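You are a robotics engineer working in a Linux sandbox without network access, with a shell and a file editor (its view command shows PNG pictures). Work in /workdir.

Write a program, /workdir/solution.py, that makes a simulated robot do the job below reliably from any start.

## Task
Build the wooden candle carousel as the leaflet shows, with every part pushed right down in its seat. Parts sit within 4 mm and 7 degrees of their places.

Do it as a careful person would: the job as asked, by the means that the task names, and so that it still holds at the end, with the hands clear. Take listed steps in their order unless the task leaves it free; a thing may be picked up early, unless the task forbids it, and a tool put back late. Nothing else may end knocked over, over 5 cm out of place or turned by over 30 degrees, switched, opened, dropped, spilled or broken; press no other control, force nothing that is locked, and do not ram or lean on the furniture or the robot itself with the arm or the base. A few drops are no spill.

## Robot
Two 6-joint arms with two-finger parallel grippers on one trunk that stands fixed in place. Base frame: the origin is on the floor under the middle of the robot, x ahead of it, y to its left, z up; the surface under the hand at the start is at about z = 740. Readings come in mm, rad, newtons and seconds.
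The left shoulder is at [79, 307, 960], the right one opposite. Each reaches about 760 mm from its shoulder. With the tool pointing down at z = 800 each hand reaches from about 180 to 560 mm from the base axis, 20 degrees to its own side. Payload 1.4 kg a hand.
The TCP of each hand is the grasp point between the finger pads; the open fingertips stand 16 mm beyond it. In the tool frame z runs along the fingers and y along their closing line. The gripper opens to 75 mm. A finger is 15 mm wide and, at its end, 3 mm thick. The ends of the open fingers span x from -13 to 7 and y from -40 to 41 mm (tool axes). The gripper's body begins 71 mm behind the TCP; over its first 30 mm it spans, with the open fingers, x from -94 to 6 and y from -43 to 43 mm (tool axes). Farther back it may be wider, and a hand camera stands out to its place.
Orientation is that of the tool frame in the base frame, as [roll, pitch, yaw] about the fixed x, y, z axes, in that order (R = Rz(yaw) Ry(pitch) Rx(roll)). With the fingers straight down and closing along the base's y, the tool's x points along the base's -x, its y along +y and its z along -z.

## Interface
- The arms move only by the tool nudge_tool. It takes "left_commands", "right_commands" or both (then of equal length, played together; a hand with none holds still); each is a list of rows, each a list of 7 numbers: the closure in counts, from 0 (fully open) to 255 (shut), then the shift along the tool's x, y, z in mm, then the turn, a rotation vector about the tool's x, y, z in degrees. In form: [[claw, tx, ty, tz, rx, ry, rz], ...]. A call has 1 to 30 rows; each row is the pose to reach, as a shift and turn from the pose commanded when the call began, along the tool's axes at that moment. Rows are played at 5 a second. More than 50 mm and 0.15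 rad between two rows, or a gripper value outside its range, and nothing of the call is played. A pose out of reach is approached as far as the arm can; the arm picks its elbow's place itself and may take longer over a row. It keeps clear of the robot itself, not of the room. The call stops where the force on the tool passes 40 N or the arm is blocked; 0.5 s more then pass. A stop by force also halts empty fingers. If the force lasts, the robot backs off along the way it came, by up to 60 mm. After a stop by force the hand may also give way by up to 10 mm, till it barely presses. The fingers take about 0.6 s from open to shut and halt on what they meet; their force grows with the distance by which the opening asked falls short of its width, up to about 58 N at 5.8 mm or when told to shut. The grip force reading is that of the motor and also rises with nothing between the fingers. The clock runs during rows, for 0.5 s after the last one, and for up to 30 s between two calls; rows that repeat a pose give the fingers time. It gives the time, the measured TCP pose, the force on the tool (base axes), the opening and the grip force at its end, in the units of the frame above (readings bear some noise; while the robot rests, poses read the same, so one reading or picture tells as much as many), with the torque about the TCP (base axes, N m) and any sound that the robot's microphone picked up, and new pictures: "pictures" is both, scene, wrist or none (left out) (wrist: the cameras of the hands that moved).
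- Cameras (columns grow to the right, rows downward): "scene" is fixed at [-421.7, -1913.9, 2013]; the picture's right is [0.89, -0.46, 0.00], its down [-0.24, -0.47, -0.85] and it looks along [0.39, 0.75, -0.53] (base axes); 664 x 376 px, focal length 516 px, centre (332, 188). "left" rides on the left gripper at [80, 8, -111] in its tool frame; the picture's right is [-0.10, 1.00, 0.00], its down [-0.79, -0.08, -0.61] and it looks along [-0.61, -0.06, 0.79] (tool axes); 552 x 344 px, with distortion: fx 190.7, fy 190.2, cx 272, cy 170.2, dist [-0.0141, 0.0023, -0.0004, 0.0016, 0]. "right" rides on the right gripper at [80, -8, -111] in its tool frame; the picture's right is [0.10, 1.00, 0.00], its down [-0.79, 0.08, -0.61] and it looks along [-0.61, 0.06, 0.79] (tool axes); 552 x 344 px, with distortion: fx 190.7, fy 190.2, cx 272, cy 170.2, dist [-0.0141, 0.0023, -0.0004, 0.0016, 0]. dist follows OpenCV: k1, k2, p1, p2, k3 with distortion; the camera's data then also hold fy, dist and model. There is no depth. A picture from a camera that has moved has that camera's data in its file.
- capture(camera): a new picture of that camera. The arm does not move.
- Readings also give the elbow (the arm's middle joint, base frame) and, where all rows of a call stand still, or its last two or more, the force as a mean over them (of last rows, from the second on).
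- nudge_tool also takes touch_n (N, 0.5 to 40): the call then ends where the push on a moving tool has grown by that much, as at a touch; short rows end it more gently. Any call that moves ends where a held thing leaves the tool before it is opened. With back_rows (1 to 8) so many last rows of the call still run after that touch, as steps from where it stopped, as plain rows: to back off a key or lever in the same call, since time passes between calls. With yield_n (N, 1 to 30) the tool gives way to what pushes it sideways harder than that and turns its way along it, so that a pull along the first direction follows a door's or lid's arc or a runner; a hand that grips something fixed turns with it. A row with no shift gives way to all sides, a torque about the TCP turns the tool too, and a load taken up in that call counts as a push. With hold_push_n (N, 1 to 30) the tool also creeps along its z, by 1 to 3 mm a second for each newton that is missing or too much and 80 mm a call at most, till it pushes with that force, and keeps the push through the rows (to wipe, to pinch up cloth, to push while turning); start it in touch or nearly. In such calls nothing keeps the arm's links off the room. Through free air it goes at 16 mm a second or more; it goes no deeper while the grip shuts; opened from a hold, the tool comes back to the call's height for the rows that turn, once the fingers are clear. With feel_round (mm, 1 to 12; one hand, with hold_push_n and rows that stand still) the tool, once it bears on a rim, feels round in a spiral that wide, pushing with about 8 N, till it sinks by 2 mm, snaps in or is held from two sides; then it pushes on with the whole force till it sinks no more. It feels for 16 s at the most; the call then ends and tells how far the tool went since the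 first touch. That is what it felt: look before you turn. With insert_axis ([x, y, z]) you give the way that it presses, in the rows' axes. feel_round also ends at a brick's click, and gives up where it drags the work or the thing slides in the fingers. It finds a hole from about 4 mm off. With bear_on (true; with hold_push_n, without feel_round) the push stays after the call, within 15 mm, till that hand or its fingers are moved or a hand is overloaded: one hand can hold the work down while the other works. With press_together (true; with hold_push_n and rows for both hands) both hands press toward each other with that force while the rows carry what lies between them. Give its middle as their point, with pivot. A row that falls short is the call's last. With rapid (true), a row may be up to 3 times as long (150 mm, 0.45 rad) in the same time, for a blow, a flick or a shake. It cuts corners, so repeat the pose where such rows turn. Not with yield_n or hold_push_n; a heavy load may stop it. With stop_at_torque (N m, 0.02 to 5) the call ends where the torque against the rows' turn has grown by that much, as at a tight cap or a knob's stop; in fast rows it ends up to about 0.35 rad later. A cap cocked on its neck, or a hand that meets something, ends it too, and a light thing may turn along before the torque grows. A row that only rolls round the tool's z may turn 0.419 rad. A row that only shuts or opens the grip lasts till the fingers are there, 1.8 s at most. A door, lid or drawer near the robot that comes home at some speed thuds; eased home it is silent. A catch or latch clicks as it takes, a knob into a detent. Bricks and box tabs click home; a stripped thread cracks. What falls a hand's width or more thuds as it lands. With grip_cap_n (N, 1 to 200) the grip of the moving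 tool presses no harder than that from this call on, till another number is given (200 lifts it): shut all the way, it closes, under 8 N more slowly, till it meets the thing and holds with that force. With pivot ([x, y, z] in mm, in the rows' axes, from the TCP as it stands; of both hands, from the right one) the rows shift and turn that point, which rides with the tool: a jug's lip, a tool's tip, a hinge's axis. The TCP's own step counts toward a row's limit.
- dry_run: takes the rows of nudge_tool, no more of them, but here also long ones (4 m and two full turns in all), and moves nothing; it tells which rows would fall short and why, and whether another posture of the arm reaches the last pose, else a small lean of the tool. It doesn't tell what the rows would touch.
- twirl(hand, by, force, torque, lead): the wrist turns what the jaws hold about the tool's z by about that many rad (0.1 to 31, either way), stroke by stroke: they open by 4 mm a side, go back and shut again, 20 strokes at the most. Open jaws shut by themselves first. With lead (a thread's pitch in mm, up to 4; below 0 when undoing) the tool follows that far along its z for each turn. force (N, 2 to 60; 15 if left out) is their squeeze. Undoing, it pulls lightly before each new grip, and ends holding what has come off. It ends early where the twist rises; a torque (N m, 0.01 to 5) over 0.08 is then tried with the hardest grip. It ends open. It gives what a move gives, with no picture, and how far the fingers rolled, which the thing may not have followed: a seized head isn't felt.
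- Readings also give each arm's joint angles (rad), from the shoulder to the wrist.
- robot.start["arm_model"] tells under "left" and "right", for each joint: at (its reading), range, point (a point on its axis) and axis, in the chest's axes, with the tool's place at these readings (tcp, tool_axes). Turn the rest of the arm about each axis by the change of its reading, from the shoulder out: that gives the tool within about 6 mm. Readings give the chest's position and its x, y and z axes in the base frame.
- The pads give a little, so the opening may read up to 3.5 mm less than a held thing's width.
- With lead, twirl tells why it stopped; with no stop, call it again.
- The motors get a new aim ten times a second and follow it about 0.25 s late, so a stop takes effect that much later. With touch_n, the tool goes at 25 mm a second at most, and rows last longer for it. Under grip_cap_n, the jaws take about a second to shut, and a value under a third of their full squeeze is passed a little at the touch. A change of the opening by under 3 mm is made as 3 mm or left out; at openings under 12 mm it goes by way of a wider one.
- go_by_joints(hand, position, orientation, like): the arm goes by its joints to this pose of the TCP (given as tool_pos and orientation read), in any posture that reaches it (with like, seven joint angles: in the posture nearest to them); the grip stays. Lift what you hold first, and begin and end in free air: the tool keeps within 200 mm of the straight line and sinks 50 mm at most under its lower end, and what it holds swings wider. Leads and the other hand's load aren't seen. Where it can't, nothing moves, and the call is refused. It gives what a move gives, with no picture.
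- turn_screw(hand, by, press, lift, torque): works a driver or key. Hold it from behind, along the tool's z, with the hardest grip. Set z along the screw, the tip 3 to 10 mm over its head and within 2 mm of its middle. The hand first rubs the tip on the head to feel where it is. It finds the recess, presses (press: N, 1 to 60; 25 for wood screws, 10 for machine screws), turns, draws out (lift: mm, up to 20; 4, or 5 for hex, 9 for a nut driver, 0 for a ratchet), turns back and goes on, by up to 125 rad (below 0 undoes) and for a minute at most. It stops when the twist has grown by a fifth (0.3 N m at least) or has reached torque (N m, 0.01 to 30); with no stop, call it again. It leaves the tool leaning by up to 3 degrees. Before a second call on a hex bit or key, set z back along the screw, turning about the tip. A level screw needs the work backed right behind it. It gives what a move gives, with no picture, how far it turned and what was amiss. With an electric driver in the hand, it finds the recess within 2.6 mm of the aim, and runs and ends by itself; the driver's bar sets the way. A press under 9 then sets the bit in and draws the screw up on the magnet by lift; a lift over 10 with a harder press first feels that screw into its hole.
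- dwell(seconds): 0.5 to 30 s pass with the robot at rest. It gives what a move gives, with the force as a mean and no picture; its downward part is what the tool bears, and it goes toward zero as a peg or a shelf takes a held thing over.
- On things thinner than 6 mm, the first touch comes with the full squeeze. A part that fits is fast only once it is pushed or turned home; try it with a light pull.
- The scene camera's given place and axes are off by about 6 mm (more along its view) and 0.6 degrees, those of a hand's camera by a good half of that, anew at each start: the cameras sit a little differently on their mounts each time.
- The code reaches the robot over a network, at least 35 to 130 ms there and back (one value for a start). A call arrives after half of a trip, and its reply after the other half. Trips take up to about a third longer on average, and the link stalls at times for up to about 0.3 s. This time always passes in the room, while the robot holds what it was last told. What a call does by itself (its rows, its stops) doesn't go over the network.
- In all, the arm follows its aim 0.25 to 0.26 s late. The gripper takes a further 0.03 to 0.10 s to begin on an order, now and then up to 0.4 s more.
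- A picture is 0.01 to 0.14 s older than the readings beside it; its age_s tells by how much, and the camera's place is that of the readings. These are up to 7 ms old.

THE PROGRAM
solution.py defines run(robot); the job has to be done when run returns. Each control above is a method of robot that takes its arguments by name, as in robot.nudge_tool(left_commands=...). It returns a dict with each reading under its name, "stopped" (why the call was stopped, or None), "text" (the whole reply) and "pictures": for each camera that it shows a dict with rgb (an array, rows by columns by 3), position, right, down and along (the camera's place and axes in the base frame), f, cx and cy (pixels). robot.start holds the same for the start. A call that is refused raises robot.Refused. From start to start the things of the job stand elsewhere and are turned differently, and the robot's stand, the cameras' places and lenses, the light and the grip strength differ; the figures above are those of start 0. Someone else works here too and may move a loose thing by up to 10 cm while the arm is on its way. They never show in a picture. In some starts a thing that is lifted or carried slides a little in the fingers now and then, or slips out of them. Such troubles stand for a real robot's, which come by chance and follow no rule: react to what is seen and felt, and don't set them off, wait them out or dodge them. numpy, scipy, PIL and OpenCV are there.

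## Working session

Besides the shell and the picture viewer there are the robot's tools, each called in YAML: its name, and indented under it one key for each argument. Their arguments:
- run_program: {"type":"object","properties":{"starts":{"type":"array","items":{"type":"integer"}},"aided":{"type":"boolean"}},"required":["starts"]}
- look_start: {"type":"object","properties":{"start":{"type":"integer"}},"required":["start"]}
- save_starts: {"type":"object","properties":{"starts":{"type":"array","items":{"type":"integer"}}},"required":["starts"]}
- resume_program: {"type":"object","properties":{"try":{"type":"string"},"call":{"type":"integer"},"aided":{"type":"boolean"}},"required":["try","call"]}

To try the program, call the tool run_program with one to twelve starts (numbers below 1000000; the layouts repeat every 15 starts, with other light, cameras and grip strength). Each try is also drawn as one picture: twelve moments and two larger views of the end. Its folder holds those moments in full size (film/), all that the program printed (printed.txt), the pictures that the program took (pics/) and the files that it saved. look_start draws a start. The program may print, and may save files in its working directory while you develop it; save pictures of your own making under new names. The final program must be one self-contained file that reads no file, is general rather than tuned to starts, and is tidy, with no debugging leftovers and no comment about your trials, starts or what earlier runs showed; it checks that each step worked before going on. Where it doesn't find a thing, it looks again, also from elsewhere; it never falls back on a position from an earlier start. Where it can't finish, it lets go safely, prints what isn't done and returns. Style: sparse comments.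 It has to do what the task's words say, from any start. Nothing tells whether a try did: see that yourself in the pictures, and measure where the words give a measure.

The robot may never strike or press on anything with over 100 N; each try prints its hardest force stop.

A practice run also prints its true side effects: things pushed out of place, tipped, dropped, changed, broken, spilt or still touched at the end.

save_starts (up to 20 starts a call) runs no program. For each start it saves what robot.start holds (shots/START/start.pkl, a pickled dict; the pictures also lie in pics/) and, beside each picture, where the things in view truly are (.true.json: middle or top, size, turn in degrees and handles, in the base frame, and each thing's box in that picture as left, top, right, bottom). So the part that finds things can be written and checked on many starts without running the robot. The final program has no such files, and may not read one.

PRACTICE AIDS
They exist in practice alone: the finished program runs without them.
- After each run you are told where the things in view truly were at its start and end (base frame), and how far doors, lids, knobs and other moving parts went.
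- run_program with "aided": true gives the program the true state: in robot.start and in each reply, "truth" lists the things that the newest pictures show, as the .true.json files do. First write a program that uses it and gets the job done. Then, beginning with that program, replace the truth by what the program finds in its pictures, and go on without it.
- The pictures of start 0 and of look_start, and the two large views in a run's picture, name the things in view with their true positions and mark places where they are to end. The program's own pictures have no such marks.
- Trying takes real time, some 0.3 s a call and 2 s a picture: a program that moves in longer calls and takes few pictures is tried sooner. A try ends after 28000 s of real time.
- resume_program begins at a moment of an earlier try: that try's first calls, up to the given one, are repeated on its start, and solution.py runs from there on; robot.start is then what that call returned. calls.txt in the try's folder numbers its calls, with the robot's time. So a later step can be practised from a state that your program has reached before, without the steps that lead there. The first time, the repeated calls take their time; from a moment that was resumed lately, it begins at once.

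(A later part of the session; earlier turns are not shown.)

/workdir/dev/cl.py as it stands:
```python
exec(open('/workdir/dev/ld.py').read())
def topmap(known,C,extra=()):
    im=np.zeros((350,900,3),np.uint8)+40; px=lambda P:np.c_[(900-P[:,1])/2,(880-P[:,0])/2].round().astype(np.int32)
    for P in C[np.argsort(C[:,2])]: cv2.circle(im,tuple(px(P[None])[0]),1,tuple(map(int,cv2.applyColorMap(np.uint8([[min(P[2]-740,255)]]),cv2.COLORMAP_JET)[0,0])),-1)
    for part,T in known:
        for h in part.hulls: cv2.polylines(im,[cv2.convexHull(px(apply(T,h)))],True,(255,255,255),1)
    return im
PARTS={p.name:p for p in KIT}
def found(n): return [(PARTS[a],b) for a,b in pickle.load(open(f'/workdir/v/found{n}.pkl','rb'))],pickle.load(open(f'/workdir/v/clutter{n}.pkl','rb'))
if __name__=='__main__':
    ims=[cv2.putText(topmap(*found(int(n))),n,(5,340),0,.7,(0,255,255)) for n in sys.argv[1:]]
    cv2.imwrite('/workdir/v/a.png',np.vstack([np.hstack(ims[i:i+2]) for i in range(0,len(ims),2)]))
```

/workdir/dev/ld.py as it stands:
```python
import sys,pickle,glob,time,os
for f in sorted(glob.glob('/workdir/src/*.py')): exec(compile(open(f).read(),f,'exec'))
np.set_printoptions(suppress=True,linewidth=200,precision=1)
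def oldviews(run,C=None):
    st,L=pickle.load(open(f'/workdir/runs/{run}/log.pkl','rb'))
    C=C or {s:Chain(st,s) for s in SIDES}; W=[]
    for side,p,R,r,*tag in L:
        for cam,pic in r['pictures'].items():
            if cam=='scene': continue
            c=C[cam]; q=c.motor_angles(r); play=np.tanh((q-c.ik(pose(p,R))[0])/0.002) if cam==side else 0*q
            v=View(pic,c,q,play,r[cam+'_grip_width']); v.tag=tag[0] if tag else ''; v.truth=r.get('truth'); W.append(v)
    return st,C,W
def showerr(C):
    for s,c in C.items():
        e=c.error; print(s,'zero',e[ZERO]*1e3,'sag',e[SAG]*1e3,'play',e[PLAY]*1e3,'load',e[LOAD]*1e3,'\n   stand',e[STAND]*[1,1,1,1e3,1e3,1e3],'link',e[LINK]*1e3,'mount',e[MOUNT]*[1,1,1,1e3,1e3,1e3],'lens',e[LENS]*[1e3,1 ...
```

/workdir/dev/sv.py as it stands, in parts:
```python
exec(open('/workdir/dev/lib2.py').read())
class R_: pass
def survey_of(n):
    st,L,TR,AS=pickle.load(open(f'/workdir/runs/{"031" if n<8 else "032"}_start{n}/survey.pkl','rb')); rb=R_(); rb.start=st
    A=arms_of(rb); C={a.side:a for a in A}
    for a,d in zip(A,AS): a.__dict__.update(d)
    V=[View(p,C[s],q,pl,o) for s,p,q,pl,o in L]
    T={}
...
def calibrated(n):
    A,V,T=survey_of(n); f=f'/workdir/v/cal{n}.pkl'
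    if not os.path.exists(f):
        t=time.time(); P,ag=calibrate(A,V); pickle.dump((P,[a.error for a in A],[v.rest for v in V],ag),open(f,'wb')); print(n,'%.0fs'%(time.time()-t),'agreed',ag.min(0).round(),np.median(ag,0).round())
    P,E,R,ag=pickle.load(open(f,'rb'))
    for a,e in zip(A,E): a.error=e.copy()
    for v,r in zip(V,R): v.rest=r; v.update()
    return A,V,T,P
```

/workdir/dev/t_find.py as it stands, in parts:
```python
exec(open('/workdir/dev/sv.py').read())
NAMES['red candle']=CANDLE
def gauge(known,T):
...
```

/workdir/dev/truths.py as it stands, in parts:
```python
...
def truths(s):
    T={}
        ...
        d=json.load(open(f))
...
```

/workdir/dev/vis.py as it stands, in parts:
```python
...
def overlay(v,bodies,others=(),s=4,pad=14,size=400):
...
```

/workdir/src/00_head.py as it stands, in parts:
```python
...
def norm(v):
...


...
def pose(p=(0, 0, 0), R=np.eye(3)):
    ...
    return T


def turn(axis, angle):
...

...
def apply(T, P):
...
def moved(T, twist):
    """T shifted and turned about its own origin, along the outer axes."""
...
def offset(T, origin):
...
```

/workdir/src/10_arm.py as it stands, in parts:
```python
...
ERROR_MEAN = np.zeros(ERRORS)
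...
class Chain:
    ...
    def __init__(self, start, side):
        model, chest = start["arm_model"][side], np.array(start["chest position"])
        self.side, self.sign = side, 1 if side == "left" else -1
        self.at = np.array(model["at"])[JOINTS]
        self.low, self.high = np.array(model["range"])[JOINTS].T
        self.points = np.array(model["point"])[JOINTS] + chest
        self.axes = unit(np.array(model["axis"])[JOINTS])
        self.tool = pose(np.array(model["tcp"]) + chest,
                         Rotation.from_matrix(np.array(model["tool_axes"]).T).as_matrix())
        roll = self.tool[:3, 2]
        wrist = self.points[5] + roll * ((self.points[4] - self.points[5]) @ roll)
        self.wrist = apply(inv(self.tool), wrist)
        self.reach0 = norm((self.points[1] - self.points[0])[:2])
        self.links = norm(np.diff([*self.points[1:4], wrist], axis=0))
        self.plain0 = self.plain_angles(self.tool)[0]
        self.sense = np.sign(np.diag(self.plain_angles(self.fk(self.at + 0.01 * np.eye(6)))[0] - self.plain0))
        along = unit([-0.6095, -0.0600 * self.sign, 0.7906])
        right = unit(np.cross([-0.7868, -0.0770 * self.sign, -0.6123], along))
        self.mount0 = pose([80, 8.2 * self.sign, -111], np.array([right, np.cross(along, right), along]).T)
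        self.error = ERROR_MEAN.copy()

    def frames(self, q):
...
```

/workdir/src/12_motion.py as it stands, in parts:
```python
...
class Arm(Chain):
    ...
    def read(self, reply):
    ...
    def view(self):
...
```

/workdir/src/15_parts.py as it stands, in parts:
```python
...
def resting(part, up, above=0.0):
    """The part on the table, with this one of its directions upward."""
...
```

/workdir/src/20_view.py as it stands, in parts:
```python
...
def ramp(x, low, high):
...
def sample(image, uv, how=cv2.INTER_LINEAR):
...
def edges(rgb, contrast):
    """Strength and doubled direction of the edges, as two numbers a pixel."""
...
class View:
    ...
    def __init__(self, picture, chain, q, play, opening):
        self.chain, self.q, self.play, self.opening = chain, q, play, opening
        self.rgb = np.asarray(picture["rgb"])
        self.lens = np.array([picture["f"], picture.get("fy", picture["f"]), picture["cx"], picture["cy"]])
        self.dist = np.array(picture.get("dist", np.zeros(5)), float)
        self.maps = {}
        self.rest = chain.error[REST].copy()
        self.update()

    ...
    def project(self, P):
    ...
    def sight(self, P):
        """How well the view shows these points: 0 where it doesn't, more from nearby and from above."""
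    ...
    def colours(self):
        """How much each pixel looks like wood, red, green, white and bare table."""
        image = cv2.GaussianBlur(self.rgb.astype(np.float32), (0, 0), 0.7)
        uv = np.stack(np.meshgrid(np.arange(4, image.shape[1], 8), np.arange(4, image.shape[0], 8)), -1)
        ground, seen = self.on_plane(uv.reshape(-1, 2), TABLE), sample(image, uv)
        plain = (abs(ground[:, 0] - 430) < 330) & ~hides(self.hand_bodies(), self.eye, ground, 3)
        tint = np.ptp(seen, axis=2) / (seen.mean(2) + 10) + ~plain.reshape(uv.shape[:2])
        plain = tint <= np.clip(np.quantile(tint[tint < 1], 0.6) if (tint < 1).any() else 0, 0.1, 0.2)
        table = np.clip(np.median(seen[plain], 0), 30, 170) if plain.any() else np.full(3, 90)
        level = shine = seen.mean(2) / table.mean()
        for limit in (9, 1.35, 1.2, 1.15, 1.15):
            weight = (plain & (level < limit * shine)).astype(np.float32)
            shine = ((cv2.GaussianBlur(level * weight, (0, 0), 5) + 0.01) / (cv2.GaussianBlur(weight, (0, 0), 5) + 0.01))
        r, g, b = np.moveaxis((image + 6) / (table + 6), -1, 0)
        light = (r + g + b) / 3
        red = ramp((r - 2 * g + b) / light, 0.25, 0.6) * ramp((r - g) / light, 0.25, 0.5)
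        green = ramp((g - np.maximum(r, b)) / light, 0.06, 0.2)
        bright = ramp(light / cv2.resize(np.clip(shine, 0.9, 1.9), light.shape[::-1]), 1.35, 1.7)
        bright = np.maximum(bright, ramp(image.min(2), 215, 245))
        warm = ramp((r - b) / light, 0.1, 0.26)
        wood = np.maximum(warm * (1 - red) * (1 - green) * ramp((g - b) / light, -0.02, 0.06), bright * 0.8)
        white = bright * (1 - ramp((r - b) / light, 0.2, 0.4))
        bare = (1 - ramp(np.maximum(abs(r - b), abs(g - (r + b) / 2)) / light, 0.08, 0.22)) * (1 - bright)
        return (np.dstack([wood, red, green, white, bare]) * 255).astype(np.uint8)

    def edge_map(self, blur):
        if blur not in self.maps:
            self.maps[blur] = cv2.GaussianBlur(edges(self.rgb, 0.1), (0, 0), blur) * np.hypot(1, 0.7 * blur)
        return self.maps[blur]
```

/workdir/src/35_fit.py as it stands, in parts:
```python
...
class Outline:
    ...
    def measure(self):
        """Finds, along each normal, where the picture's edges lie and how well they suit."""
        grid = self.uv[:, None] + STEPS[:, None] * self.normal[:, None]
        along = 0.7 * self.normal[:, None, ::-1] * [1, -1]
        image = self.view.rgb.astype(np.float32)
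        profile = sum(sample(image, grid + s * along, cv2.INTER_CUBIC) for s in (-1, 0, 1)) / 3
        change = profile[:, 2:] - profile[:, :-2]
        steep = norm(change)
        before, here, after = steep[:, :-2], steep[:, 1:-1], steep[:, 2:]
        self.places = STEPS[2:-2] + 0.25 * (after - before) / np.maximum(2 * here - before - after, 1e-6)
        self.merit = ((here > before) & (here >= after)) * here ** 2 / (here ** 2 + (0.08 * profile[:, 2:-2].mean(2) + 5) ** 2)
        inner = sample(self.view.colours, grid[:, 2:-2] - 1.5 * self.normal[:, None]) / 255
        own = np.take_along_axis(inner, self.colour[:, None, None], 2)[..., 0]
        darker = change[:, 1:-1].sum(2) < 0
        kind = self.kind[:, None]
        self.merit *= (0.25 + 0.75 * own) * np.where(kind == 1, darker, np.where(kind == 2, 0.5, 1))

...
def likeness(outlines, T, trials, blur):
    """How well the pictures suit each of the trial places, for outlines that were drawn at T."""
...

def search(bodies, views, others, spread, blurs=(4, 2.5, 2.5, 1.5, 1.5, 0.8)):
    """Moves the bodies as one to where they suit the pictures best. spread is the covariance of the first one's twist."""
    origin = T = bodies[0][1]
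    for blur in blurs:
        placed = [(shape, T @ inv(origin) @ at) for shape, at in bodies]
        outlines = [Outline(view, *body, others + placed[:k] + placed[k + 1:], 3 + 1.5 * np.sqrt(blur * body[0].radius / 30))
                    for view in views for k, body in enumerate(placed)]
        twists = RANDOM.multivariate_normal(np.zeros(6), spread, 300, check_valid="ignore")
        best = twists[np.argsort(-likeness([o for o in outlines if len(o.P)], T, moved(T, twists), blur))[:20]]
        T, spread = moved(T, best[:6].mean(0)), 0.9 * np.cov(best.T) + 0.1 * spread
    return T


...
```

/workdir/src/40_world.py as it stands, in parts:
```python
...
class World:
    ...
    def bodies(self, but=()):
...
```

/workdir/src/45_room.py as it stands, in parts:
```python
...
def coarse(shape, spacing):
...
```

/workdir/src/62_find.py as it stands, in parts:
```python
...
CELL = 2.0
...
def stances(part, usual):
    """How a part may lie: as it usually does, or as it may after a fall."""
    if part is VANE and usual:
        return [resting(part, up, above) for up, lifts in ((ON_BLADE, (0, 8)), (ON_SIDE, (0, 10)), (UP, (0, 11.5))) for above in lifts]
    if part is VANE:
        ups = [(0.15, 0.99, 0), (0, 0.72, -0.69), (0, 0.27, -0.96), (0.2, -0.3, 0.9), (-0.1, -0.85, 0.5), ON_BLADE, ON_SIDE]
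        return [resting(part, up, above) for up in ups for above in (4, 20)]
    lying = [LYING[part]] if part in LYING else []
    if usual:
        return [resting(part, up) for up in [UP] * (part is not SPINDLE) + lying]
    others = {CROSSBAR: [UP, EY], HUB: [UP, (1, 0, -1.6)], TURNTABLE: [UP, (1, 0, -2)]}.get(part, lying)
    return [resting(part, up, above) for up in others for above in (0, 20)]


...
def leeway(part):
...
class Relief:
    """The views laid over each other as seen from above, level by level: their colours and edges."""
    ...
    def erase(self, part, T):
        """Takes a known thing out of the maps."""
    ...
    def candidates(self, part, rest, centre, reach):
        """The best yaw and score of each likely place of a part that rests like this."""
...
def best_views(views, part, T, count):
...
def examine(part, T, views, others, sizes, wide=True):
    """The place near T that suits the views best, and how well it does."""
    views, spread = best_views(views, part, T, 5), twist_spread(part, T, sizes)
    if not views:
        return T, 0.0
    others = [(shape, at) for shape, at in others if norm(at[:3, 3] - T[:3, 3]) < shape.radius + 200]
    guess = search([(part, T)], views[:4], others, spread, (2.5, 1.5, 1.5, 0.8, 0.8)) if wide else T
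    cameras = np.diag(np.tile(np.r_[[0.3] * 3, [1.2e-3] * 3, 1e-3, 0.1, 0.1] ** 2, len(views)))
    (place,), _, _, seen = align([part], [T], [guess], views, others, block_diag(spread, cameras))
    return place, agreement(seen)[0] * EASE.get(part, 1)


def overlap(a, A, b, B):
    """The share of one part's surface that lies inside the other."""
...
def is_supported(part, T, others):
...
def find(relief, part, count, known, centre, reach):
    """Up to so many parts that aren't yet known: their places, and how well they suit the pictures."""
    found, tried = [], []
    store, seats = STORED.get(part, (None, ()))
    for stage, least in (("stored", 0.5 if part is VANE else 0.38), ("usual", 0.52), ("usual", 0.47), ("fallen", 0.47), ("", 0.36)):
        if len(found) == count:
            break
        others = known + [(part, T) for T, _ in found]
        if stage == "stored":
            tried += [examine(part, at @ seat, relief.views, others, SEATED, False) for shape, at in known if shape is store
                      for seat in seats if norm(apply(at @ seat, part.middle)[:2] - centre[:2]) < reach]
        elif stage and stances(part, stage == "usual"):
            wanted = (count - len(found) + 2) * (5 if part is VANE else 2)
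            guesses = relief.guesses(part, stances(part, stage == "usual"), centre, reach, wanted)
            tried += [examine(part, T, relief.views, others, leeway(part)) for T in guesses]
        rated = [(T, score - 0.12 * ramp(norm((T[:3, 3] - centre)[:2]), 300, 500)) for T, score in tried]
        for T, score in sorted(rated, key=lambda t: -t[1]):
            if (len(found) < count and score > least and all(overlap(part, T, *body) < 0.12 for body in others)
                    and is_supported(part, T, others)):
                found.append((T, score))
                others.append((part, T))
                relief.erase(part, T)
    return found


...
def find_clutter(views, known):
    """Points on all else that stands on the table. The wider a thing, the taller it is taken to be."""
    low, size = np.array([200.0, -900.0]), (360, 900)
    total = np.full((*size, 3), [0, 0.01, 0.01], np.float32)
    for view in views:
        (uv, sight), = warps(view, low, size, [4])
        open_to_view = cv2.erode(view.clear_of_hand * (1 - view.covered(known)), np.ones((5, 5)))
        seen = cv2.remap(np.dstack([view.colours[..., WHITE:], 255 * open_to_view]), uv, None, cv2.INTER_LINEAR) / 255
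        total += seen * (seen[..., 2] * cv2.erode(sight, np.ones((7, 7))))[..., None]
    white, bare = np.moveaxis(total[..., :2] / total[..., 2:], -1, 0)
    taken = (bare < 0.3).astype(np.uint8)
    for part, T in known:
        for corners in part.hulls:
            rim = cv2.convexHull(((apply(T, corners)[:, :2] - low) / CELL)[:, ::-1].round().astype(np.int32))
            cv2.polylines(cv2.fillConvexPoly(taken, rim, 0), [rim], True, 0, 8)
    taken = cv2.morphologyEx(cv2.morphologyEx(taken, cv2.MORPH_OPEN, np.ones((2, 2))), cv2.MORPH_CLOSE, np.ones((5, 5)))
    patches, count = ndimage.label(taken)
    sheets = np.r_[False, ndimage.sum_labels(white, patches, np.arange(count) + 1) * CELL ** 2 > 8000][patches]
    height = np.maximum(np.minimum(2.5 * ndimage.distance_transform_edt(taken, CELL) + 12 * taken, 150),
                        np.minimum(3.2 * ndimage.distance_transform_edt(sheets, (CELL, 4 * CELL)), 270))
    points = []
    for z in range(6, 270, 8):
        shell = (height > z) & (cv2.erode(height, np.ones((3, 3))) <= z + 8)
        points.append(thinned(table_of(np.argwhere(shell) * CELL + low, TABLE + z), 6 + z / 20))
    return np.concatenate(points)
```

View /workdir/v/a.png

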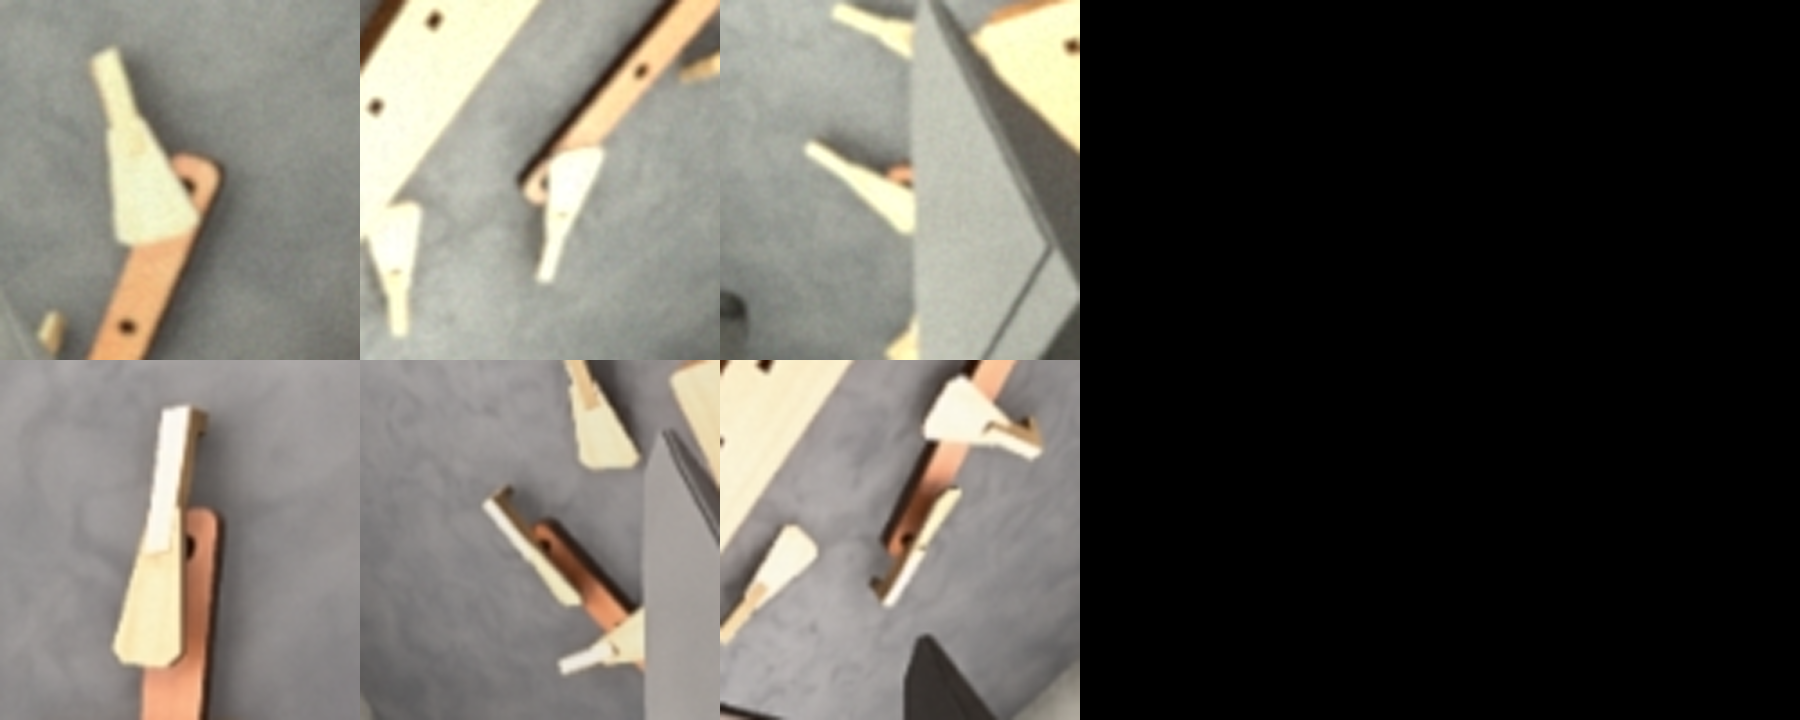

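```bash
cd /workdir; export OMP_NUM_THREADS=1 OPENBLAS_NUM_THREADS=1
python3 - <<'E'
p='src/62_find.py'; s=open(p).read()
s=s.replace('''        return [resting(part, up, above) for up, lifts in ((ON_BLADE, (0, 8)), (ON_SIDE, (0, 10)), (UP, (0, 11.5))) for above in lifts]''',
'''        ways = (ON_BLADE, 0), (ON_BLADE, 8), (ON_SIDE, 0), (ON_SIDE, 10), (UP, 0), (UP, 10), (ON_BLADE * [0, 1, 1], 0)
        return [resting(part, up, above) for up, above in ways]''')
s=s.replace('''("usual", 0.52), ("usual", 0.47), ("fallen", 0.47), ("", 0.36)):''','''("usual", 0.52), ("usual", 0.47), ("fallen", 0.47),
                         ("wider", 0.36)):''')
s=s.replace('''        elif stage and stances(part, stage == "usual"):''','''        elif stage == "wider":
            likely = [T for T, _ in sorted(tried, key=lambda t: -t[1]) if all(overlap(part, T, *body) < 0.3 for body in others)]
            tried += [examine(part, T, relief.views, others, leeway(part) * [4, 1.5, 1, 1, 1, 1.5]) for T in likely[:4] * 2]
        elif stances(part, stage == "usual"):''')
s=s.replace('''    sheets = np.r_[False, ndimage.sum_labels(white, patches, np.arange(count) + 1) * CELL ** 2 > 8000][patches]
''','''    sheets = np.zeros(size, np.uint8)
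    for k in np.nonzero(ndimage.sum_labels(white, patches, np.arange(count) + 1) * CELL ** 2 > 8000)[0]:
        cv2.fillConvexPoly(sheets, cv2.convexHull(np.argwhere(patches == k + 1)[:, ::-1].astype(np.int32)), 1)
''')
s=s.replace("6 + z / 20))","7 + z / 14))")
open(p,'w').write(s)
p='src/20_view.py'; s=open(p).read()
a=s.index("    def edge_map(self, blur):")
s=s[:a]+'''    @functools.lru_cache(20)
    def edge_map(self, blur):
        if not blur:
            return edges(self.rgb, 0.1)
        return cv2.GaussianBlur(self.edge_map(0), (0, 0), blur) * np.hypot(1, 0.7 * blur)
'''
s=s.replace("        self.maps = {}\n","")
open(p,'w').write(s)
E
(timeout 560 python3 dev/t_find.py 0 4 12 3 1 2 5 6 > /tmp/f1.txt 2>&1 &  timeout 560 python3 dev/t_find.py 13 11 8 9 10 14 7 > /tmp/f2.txt 2>&1; wait); cat /tmp/f1.txt /tmp/f2.txt; python3 dev/cl.py 0 1 2 3 4 5 6 7
```

```text
0 g-1.1 bas 62 rac 68 boa 50 spi 64 pil 58 49 can 73 73 70 68 tur 68 hub 74 tre 62 56 52 cro 68 van MISSING 55 51 59 55 45 131s 1s 10287 331 MB
4 g-0.5 bas 72 rac 70 boa 61 spi 71 pil 58 56 can 76 76 76 74 tur 75 hub 74 tre 76 69 65 cro 63 van 73 68 64 56 55 44[BAD [ 571. -521.  757.] e[-20.  26.   1.] y4 t13] 60s 1s 9556 357 MB
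12 g-0.1 bas 62 rac 60 boa 61 spi 55 pil 47 45 can 72 71 71 67 tur 67 hub 64 tre 72 56 55 cro 60 van 63 55 53 51 46 40 58s 1s 9883 368 MB
3 g0.1 bas 70 rac 70 boa 65 spi 64 pil 55 53 can 73 73 70 67 tur 72 hub 62 tre 68 55 55 cro 78 van 76 64 64 62 61 53 42s 1s 11121 371 MB
1 g-0.5 bas 68 rac 74 boa 67 spi 73 pil 62 60 can 83 80 79 78 tur 70 hub 79 tre 84 78 77 cro 86 van 59 56 75 60 51 46 50s 1s 10167 371 MB
2 g0.2 bas 69 rac 80 boa 69 spi 67 pil 70 61 can 86 81 80 80 tur 73 hub 75 tre 79 67 65 cro 81 van 77 71 66 59 58 56 31s 1s 7646 371 MB
5 g-1.3 bas 66 rac 72 boa 53 spi 70 pil 62 56 can 78 77 74 73 tur 69 hub 74 tre 68 64 62 cro 72 van 50 50 65 57 48 52 51s 1s 9270 371 MB
6 g2.2 bas 72 rac 75 boa 66 spi 65 pil 62 56 can 82 82 81 78 tur 75 hub 74 tre 75 74 70 cro 86 van 78 70 56 54 50 49 37s 1s 7458 371 MB
13 g-0.2 bas 68 rac 70 boa 68 spi 71 pil 56 53 can 76 76 74 73 tur 68 hub 68 tre 68 59 58 cro 62 van 58 66 59 57 53 48 45s 1s 9992 333 MB
11 g-0.8 bas 74 rac 77 boa 54 spi 73 pil 53 49 can 77 77 76 76 tur 72 hub 74 tre 74 73 60 cro 72 van 53 76 75 75 68 56 43s 0s 12679 358 MB
8 g0.3 bas 72 rac 75 boa 72 spi 74 pil 59 59 can 80 80 76 72 tur 69 hub 75 tre 68 65 65 cro 62 van 65 62 62 57 56 53 40s 1s 10500 361 MB
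9 g1.2 bas 73 rac 67 boa 66 spi 58 pil 59 55 can 79 77 75 74 tur 78 hub 75 tre 75 71 66 cro 82 van 79 70 67 63 58 56 50s 1s 12323 383 MB
10 g-0.3 bas 64 rac 73 boa 62 spi 57 pil 57 53 can 77 77 77 75 tur 66 hub 75 tre 81 72 59 cro 64 van 68 64 59 51 50 45 62s 1s 10213 383 MB
14 g-0.3 bas 69 rac 78 boa 72 spi 65 pil 65 64 can 82 79 79 78 tur 75 hub 78 tre 84 82 65 cro 85 van 76 67 64 59 59 56 35s 1s 10814 383 MB
7 g-1.3 bas 68 rac 70 boa 70 spi 63 pil 50 49 can 78 74 70 69 tur 65 hub 71 tre 76 74 55 cro 79 van 68 64 60 57 54 51 36s 1s 9798 383 MB
Still running in the background as job /tmp/bash_jobs.1000/c19f108b3608 (pid 5501).
```

View /workdir/v/a.png

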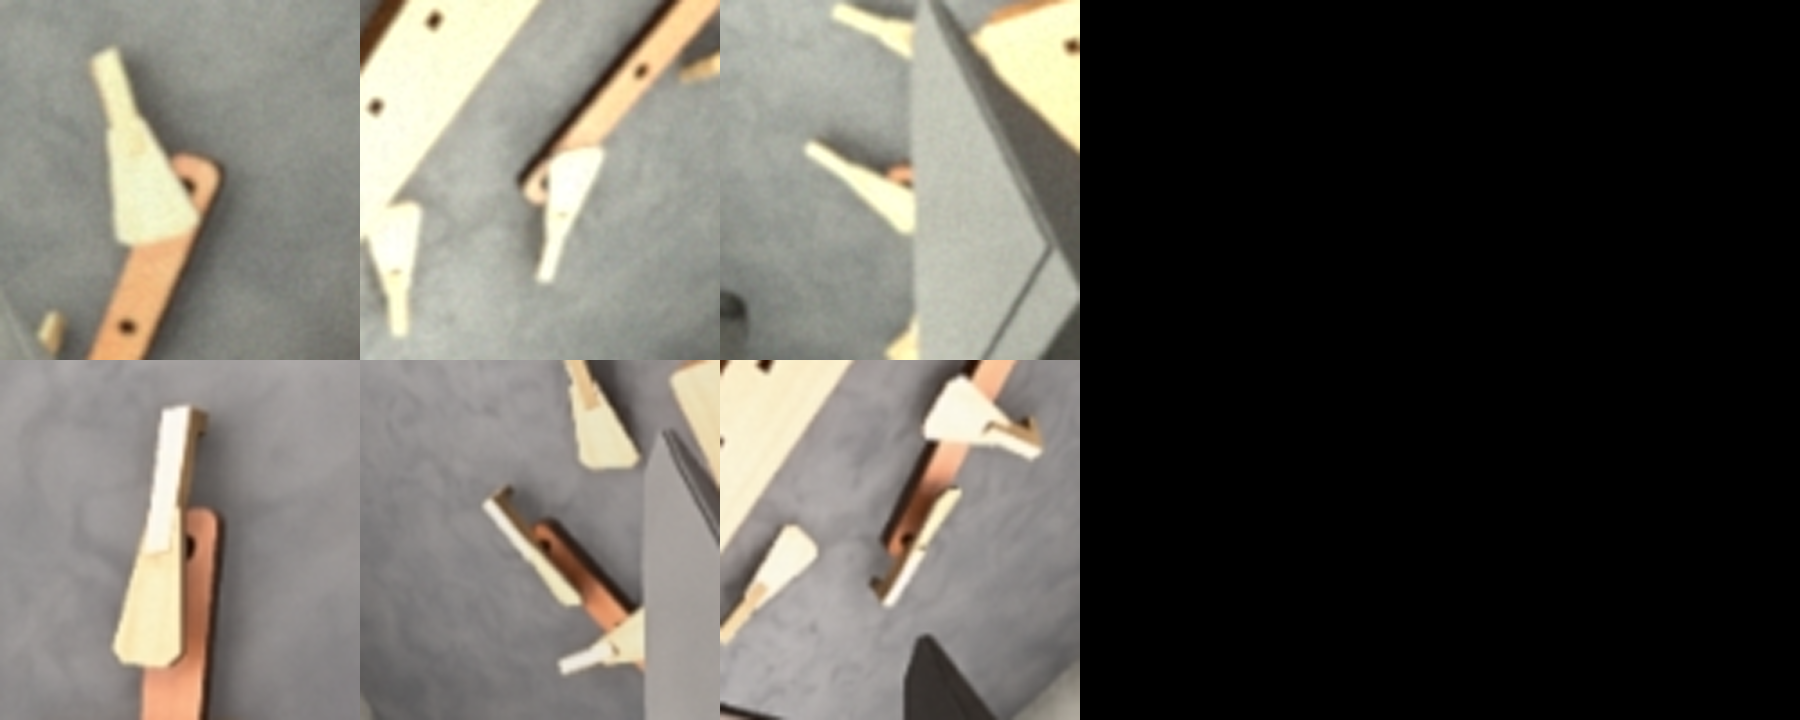

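```bash
cd /workdir; export OMP_NUM_THREADS=1 OPENBLAS_NUM_THREADS=1
cat > /tmp/a.py <<'E'
src=open('/workdir/dev/t_find.py').read().split("if __name__")[0]; exec(src)
exec(open('/workdir/dev/cl.py').read().split('\n',1)[1].split("if __name__")[0])
ims=[]
for n,c,yaw,up in ((0,(580,-488,754),126,(0,-.5,.866)),(4,(591,-547,756),104,(0,0,1))):
    A,V,T,P=calibrated(n); K,C=found(n); G=gauge(K,truths(n)+T); K=K if n==0 else K[:-1]
    r=resting(VANE,up); r[:3,3]-=apply(r,VANE.middle); T0=inv(G)@pose(c)@turn(UP,yaw*DEG)@r
    pl,s=examine(VANE,T0,V,K,leeway(VANE)); print(n,s,offset(pl,T0)*[1,1,1,57,57,57],[round(overlap(VANE,pl,*b),2) for b in K if overlap(VANE,pl,*b)],is_supported(VANE,pl,K),apply(pl,VANE.corners)[:,2].min())
    ims.append(np.hstack([cv2.resize(overlay(v,[(VANE,pl)],K),(350,350)) for v in (best_views(V,VANE,pl,5)*2)[:5]]))
    R=Relief(V,np.array(c[:2])-200,np.array(c[:2])+200)
    for b in K: R.erase(*b)
    for st in stances(VANE,True):
        Pl,sc=R.candidates(VANE,st,np.array(c),400); d=norm((apply(Pl,VANE.middle)-apply(pl,VANE.middle))[:,:2])+50*norm(Pl[:,:2,0]-pl[:2,0]); k=np.nonzero(d<10)[0]
        print('   best %.2f'%sc[0],(k[0],round(sc[k[0]],2)) if len(k) else None)
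cv2.imwrite('v/a.png',np.vstack(ims))
E
python3 /tmp/a.py
```

```text
0 0.31728955107917806 [-1.8 -0.5  3.7 -3.7 -0.6 -1.2] [] True 741.3607276024867
   best 0.42 (np.int64(0), np.float64(0.42))
   best 0.53 (np.int64(0), np.float64(0.53))
   best 0.43 (np.int64(2), np.float64(0.42))
   best 0.50 (np.int64(3), np.float64(0.48))
   best 0.58 (np.int64(0), np.float64(0.58))
   best 0.60 (np.int64(0), np.float64(0.6))
   best 0.55 (np.int64(0), np.float64(0.55))
4 0.44605160018261514 [  4.6   2.9  -8.4  -1.1 -14.5   2. ] [np.float64(0.31)] False 730.496027531553
   best 0.44 (np.int64(0), np.float64(0.44))
   best 0.47 (np.int64(0), np.float64(0.47))
   best 0.48 (np.int64(841), np.float64(0.3))
   best 0.54 (np.int64(35), np.float64(0.48))
   best 0.62 (np.int64(0), np.float64(0.62))
   best 0.61 (np.int64(0), np.float64(0.61))
   best 0.47 (np.int64(0), np.float64(0.47))
```

View /workdir/v/a.png

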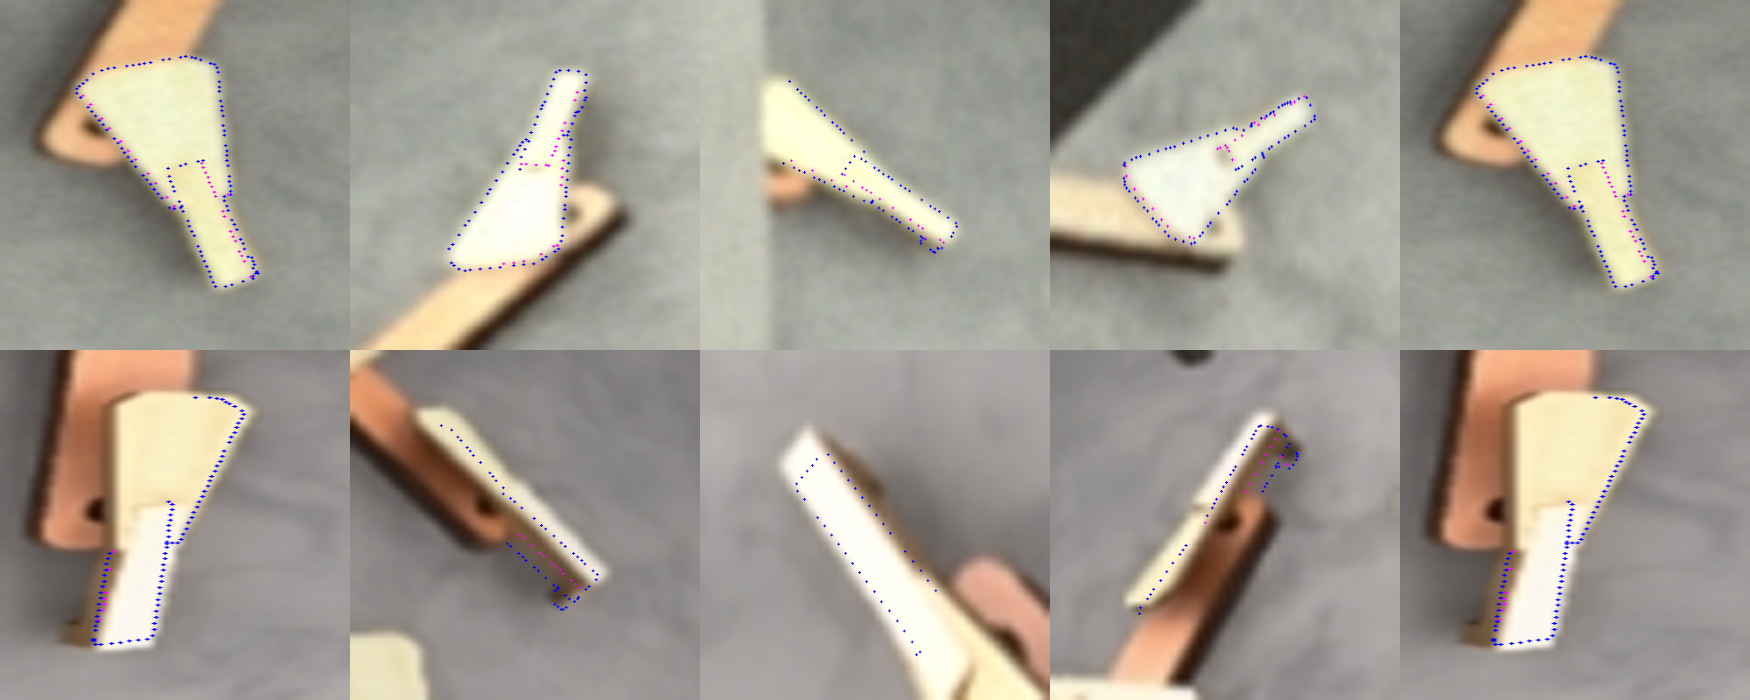

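```bash
cd /workdir; export OMP_NUM_THREADS=1 OPENBLAS_NUM_THREADS=1
python3 - <<'E'
p='src/20_view.py'; s=open(p).read()
s=s.replace('''        image = cv2.GaussianBlur(self.rgb.astype(np.float32), (0, 0), 0.7)
        uv =''','''        image = cv2.GaussianBlur(self.rgb.astype(np.float32), (0, 0), 0.7)
        uv =''')
s=s.replace('''        tint = np.ptp(seen, axis=2) / (seen.mean(2) + 10) + ~plain.reshape(uv.shape[:2])
        plain = tint <= np.clip(np.quantile(tint[tint < 1], 0.6) if (tint < 1).any() else 0, 0.1, 0.2)
        table = np.clip(np.median(seen[plain], 0), 30, 170) if plain.any() else np.full(3, 90)
''','''        plain = plain.reshape(uv.shape[:2]) & (np.ptp(seen / self.chain.cast, axis=2) < 0.09 * (seen.mean(2) + 10))
        table = np.clip(np.median(seen[plain], 0), 30, 170) if plain.sum() > 20 else 90 * self.chain.cast
''')
s+='''

def colour_cast(views):
    """The colour of the table in front of the robot, at a brightness of 1."""
    P = np.stack(np.meshgrid(np.arange(220, 660, 20), np.arange(-300, 320, 20), TABLE), -1).reshape(-1, 3)
    seen = np.concatenate([sample(view.rgb, view.project(P))[view.sight(P) > 0] for view in views]) + 1.0
    tints = seen / seen.mean(1, keepdims=True)
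    off = norm(tints - np.median(tints, 0))
    return tints[off < np.median(off)].mean(0)
'''
open(p,'w').write(s)
p='src/10_arm.py'; s=open(p).read()
s=s.replace("        self.error = ERROR_MEAN.copy()\n","        self.error, self.cast = ERROR_MEAN.copy(), np.ones(3)\n")
open(p,'w').write(s)
p='src/35_fit.py'; s=open(p).read()
s=s.replace('''def search(bodies, views, others, spread, blurs=(4, 2.5, 2.5, 1.5, 1.5, 0.8)):
    """Moves the bodies as one to where they suit the pictures best. spread is the covariance of the first one's twist."""''','''def intrusion(part, places, solids):
    """How deep the part would lie in the table or in one of the solids."""
    P = apply(places, coarse(part, 6)).astype(np.float32)
    depths = [-shape.gap(apply(inv(T), P)).min(-1) for shape, T in solids
              if norm(apply(T, shape.middle) - P.mean((0, 1))) < shape.radius + part.radius]
    return np.max(depths + [TABLE - apply(places, part.corners)[..., 2].min(-1)], 0)


def search(bodies, views, others, spread, blurs=(4, 2.5, 2.5, 1.5, 1.5, 0.8), solids=None):
    """Moves the bodies as one to where they suit the pictures best. spread is the covariance of the first one's twist."""''')
s=s.replace('''        best = twists[np.argsort(-likeness([o for o in outlines if len(o.P)], T, moved(T, twists), blur))[:20]]
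''','''        merit = likeness([o for o in outlines if len(o.P)], T, moved(T, twists), blur)
        if solids is not None:
            merit -= 0.02 * np.maximum(intrusion(bodies[0][0], moved(T, twists), solids) - 1.5, 0)
        best = twists[np.argsort(-merit)[:20]]
''')
open(p,'w').write(s)
p='src/62_find.py'; s=open(p).read()
s=s.replace("(2.5, 1.5, 1.5, 0.8, 0.8)) if wide else T","(2.5, 1.5, 1.5, 0.8, 0.8), others) if wide else T")
open(p,'w').write(s)
p='dev/sv.py'; s=open(p).read()
s=s.replace("    return A,V,T,P\n","    for a in A: a.cast=colour_cast([v for v in V if v.chain is a])\n    return A,V,T,P\n")
open(p,'w').write(s)
E
sed -i 's/^    R=Relief/    print([a.cast.round(2).tolist() for a in A]); R=Relief/' /tmp/a.py; python3 /tmp/a.py | grep -v best; (timeout 500 python3 dev/t_find.py 0 4 12 > /tmp/f1.txt 2>&1 &  timeout 500 python3 dev/t_find.py 1 5 10 > /tmp/f2.txt 2>&1; wait); cat /tmp/f1.txt /tmp/f2.txt; python3 dev/cl.py 0 1 4 5 10 12
```

```text
0 0.3173958614587208 [-2.2 -0.7  5.3 -4.5 -2.8 -2. ] [] True 742.9594367292109
[[0.99, 1.01, 0.99], [1.02, 1.02, 0.96]]
4 0.5203119731852708 [-0.2  1.7 -0.3  0.1 -0.8 -0.4] [] True 739.233316994962
[[1.02, 0.99, 1.0], [1.03, 0.99, 0.98]]
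0 g-1.1 bas 62 rac 68 boa 51 spi 63 pil 58 49 can 73 72 70 68 tur 68 hub 74 tre 62 56 52 cro 69 van MISSING 56 52 59 56 45 112s 1s 10230 336 MB
4 g-0.5 bas 72 rac 70 boa 62 spi 71 pil 58 56 can 77 76 76 74 tur 75 hub 74 tre 75 67 65 cro 63 van 74 68 66 56 55 52 37s 1s 9477 369 MB
12 g-0.1 bas 62 rac 60 boa 61 spi 55 pil 47 45 can 72 71 70 66 tur 67 hub 64 tre 72 57 54 cro 56 van 65 56 53 51 45 40 57s 1s 9896 380 MB
1 g-0.5 bas 68 rac 74 boa 67 spi 73 pil 63 60 can 83 80 79 78 tur 69 hub 78 tre 83 79 77 cro 85 van 59 55 76 59 51 46 56s 1s 10030 346 MB
5 g-1.3 bas 66 rac 72 boa 53 spi 70 pil 62 56 can 78 77 74 73 tur 69 hub 74 tre 68 64 62 cro 72 van 50 67 57 53 50 48 41s 1s 9978 355 MB
10 g-0.2 bas 64 rac 73 boa 62 spi 58 pil 58 53 can 77 77 77 75 tur 67 hub 75 tre 81 72 59 cro 63 van 67 63 58 51 49 46 61s 1s 12370 356 MB
```

View /workdir/v/a.png

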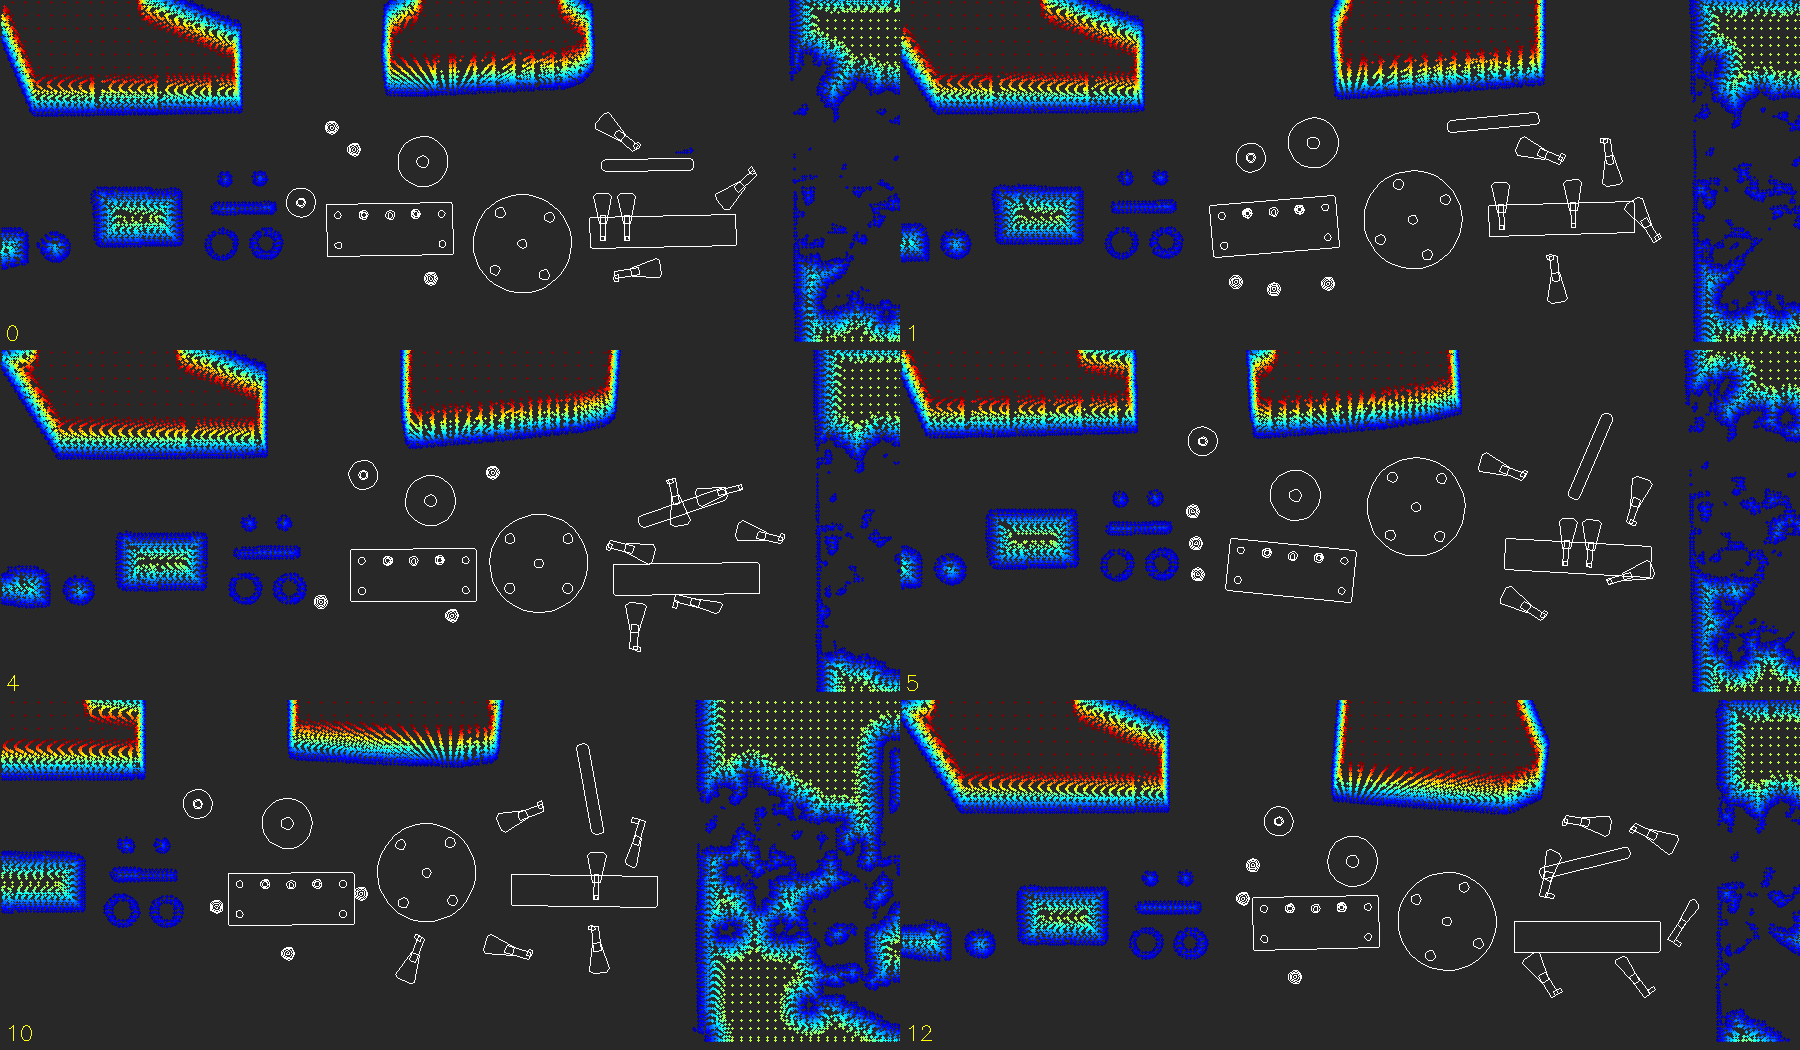

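```bash
cd /workdir; export OMP_NUM_THREADS=1 OPENBLAS_NUM_THREADS=1
python3 - <<'E'
p='src/35_fit.py'; s=open(p).read()
s=s.replace('''        darker = change[:, 1:-1].sum(2) < 0
''','''        light = np.pad(profile.mean(2) + 10, ((0, 0), (1, 1)), "edge")
        pale = ramp(light[:, :-6] / light[:, 6:], 1.15, 1.4) * (1 - inner[..., RED]) * (1 - inner[..., GREEN])
        own = np.maximum(own, 0.75 * pale * np.isin(self.colour, (WOOD, WHITE))[:, None])
        darker = change[:, 1:-1].sum(2) < 0
''')
open(p,'w').write(s)
E
python3 /tmp/a.py | grep -v best; (timeout 500 python3 dev/t_find.py 0 12 8 > /tmp/f1.txt 2>&1 &  timeout 500 python3 dev/t_find.py 1 5 10 > /tmp/f2.txt 2>&1; wait); cat /tmp/f1.txt /tmp/f2.txt
```

```text
0 0.5158250605327566 [-1.9 -0.7  4.7 -4.1 -2.3 -1.7] [] True 742.3157158208115
[[0.99, 1.01, 0.99], [1.02, 1.02, 0.96]]
4 0.5804294594995881 [-0.1  1.7 -0.7  0.3 -0.9 -0.4] [np.float64(0.01)] True 738.8804555142729
[[1.02, 0.99, 1.0], [1.03, 0.99, 0.98]]
0 g-1.1 bas 63 rac 68 boa 57 spi 63 pil 58 49 can 73 72 70 68 tur 68 hub 74 tre 63 57 52 cro 69 van 59 54 63 62 59 50 35s 0s 10214 338 MB
12 g-0.1 bas 63 rac 61 boa 64 spi 56 pil 48 45 can 72 71 70 66 tur 67 hub 64 tre 72 56 54 cro 58 van 68 59 57 57 55 45 43s 1s 9896 383 MB
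8 g0.3 bas 73 rac 75 boa 76 spi 74 pil 59 59 can 80 80 76 72 tur 69 hub 75 tre 68 66 65 cro 66 van 68 66 66 65 61 60 30s 1s 10833 383 MB
1 g-0.5 bas 70 rac 74 boa 69 spi 73 pil 63 60 can 83 80 79 78 tur 70 hub 78 tre 83 79 77 cro 87 van 60 59 78 65 64 61 31s 0s 10030 345 MB
5 g-1.3 bas 69 rac 72 boa 56 spi 70 pil 62 56 can 78 77 74 72 tur 69 hub 74 tre 68 64 63 cro 77 van 54 70 67 57 55 49 30s 0s 9978 346 MB
10 g-0.2 bas 65 rac 73 boa 67 spi 58 pil 57 53 can 77 77 77 75 tur 67 hub 75 tre 81 73 59 cro 68 van 51 69 68 64 55 50 35s 1s 12370 353 MB
```

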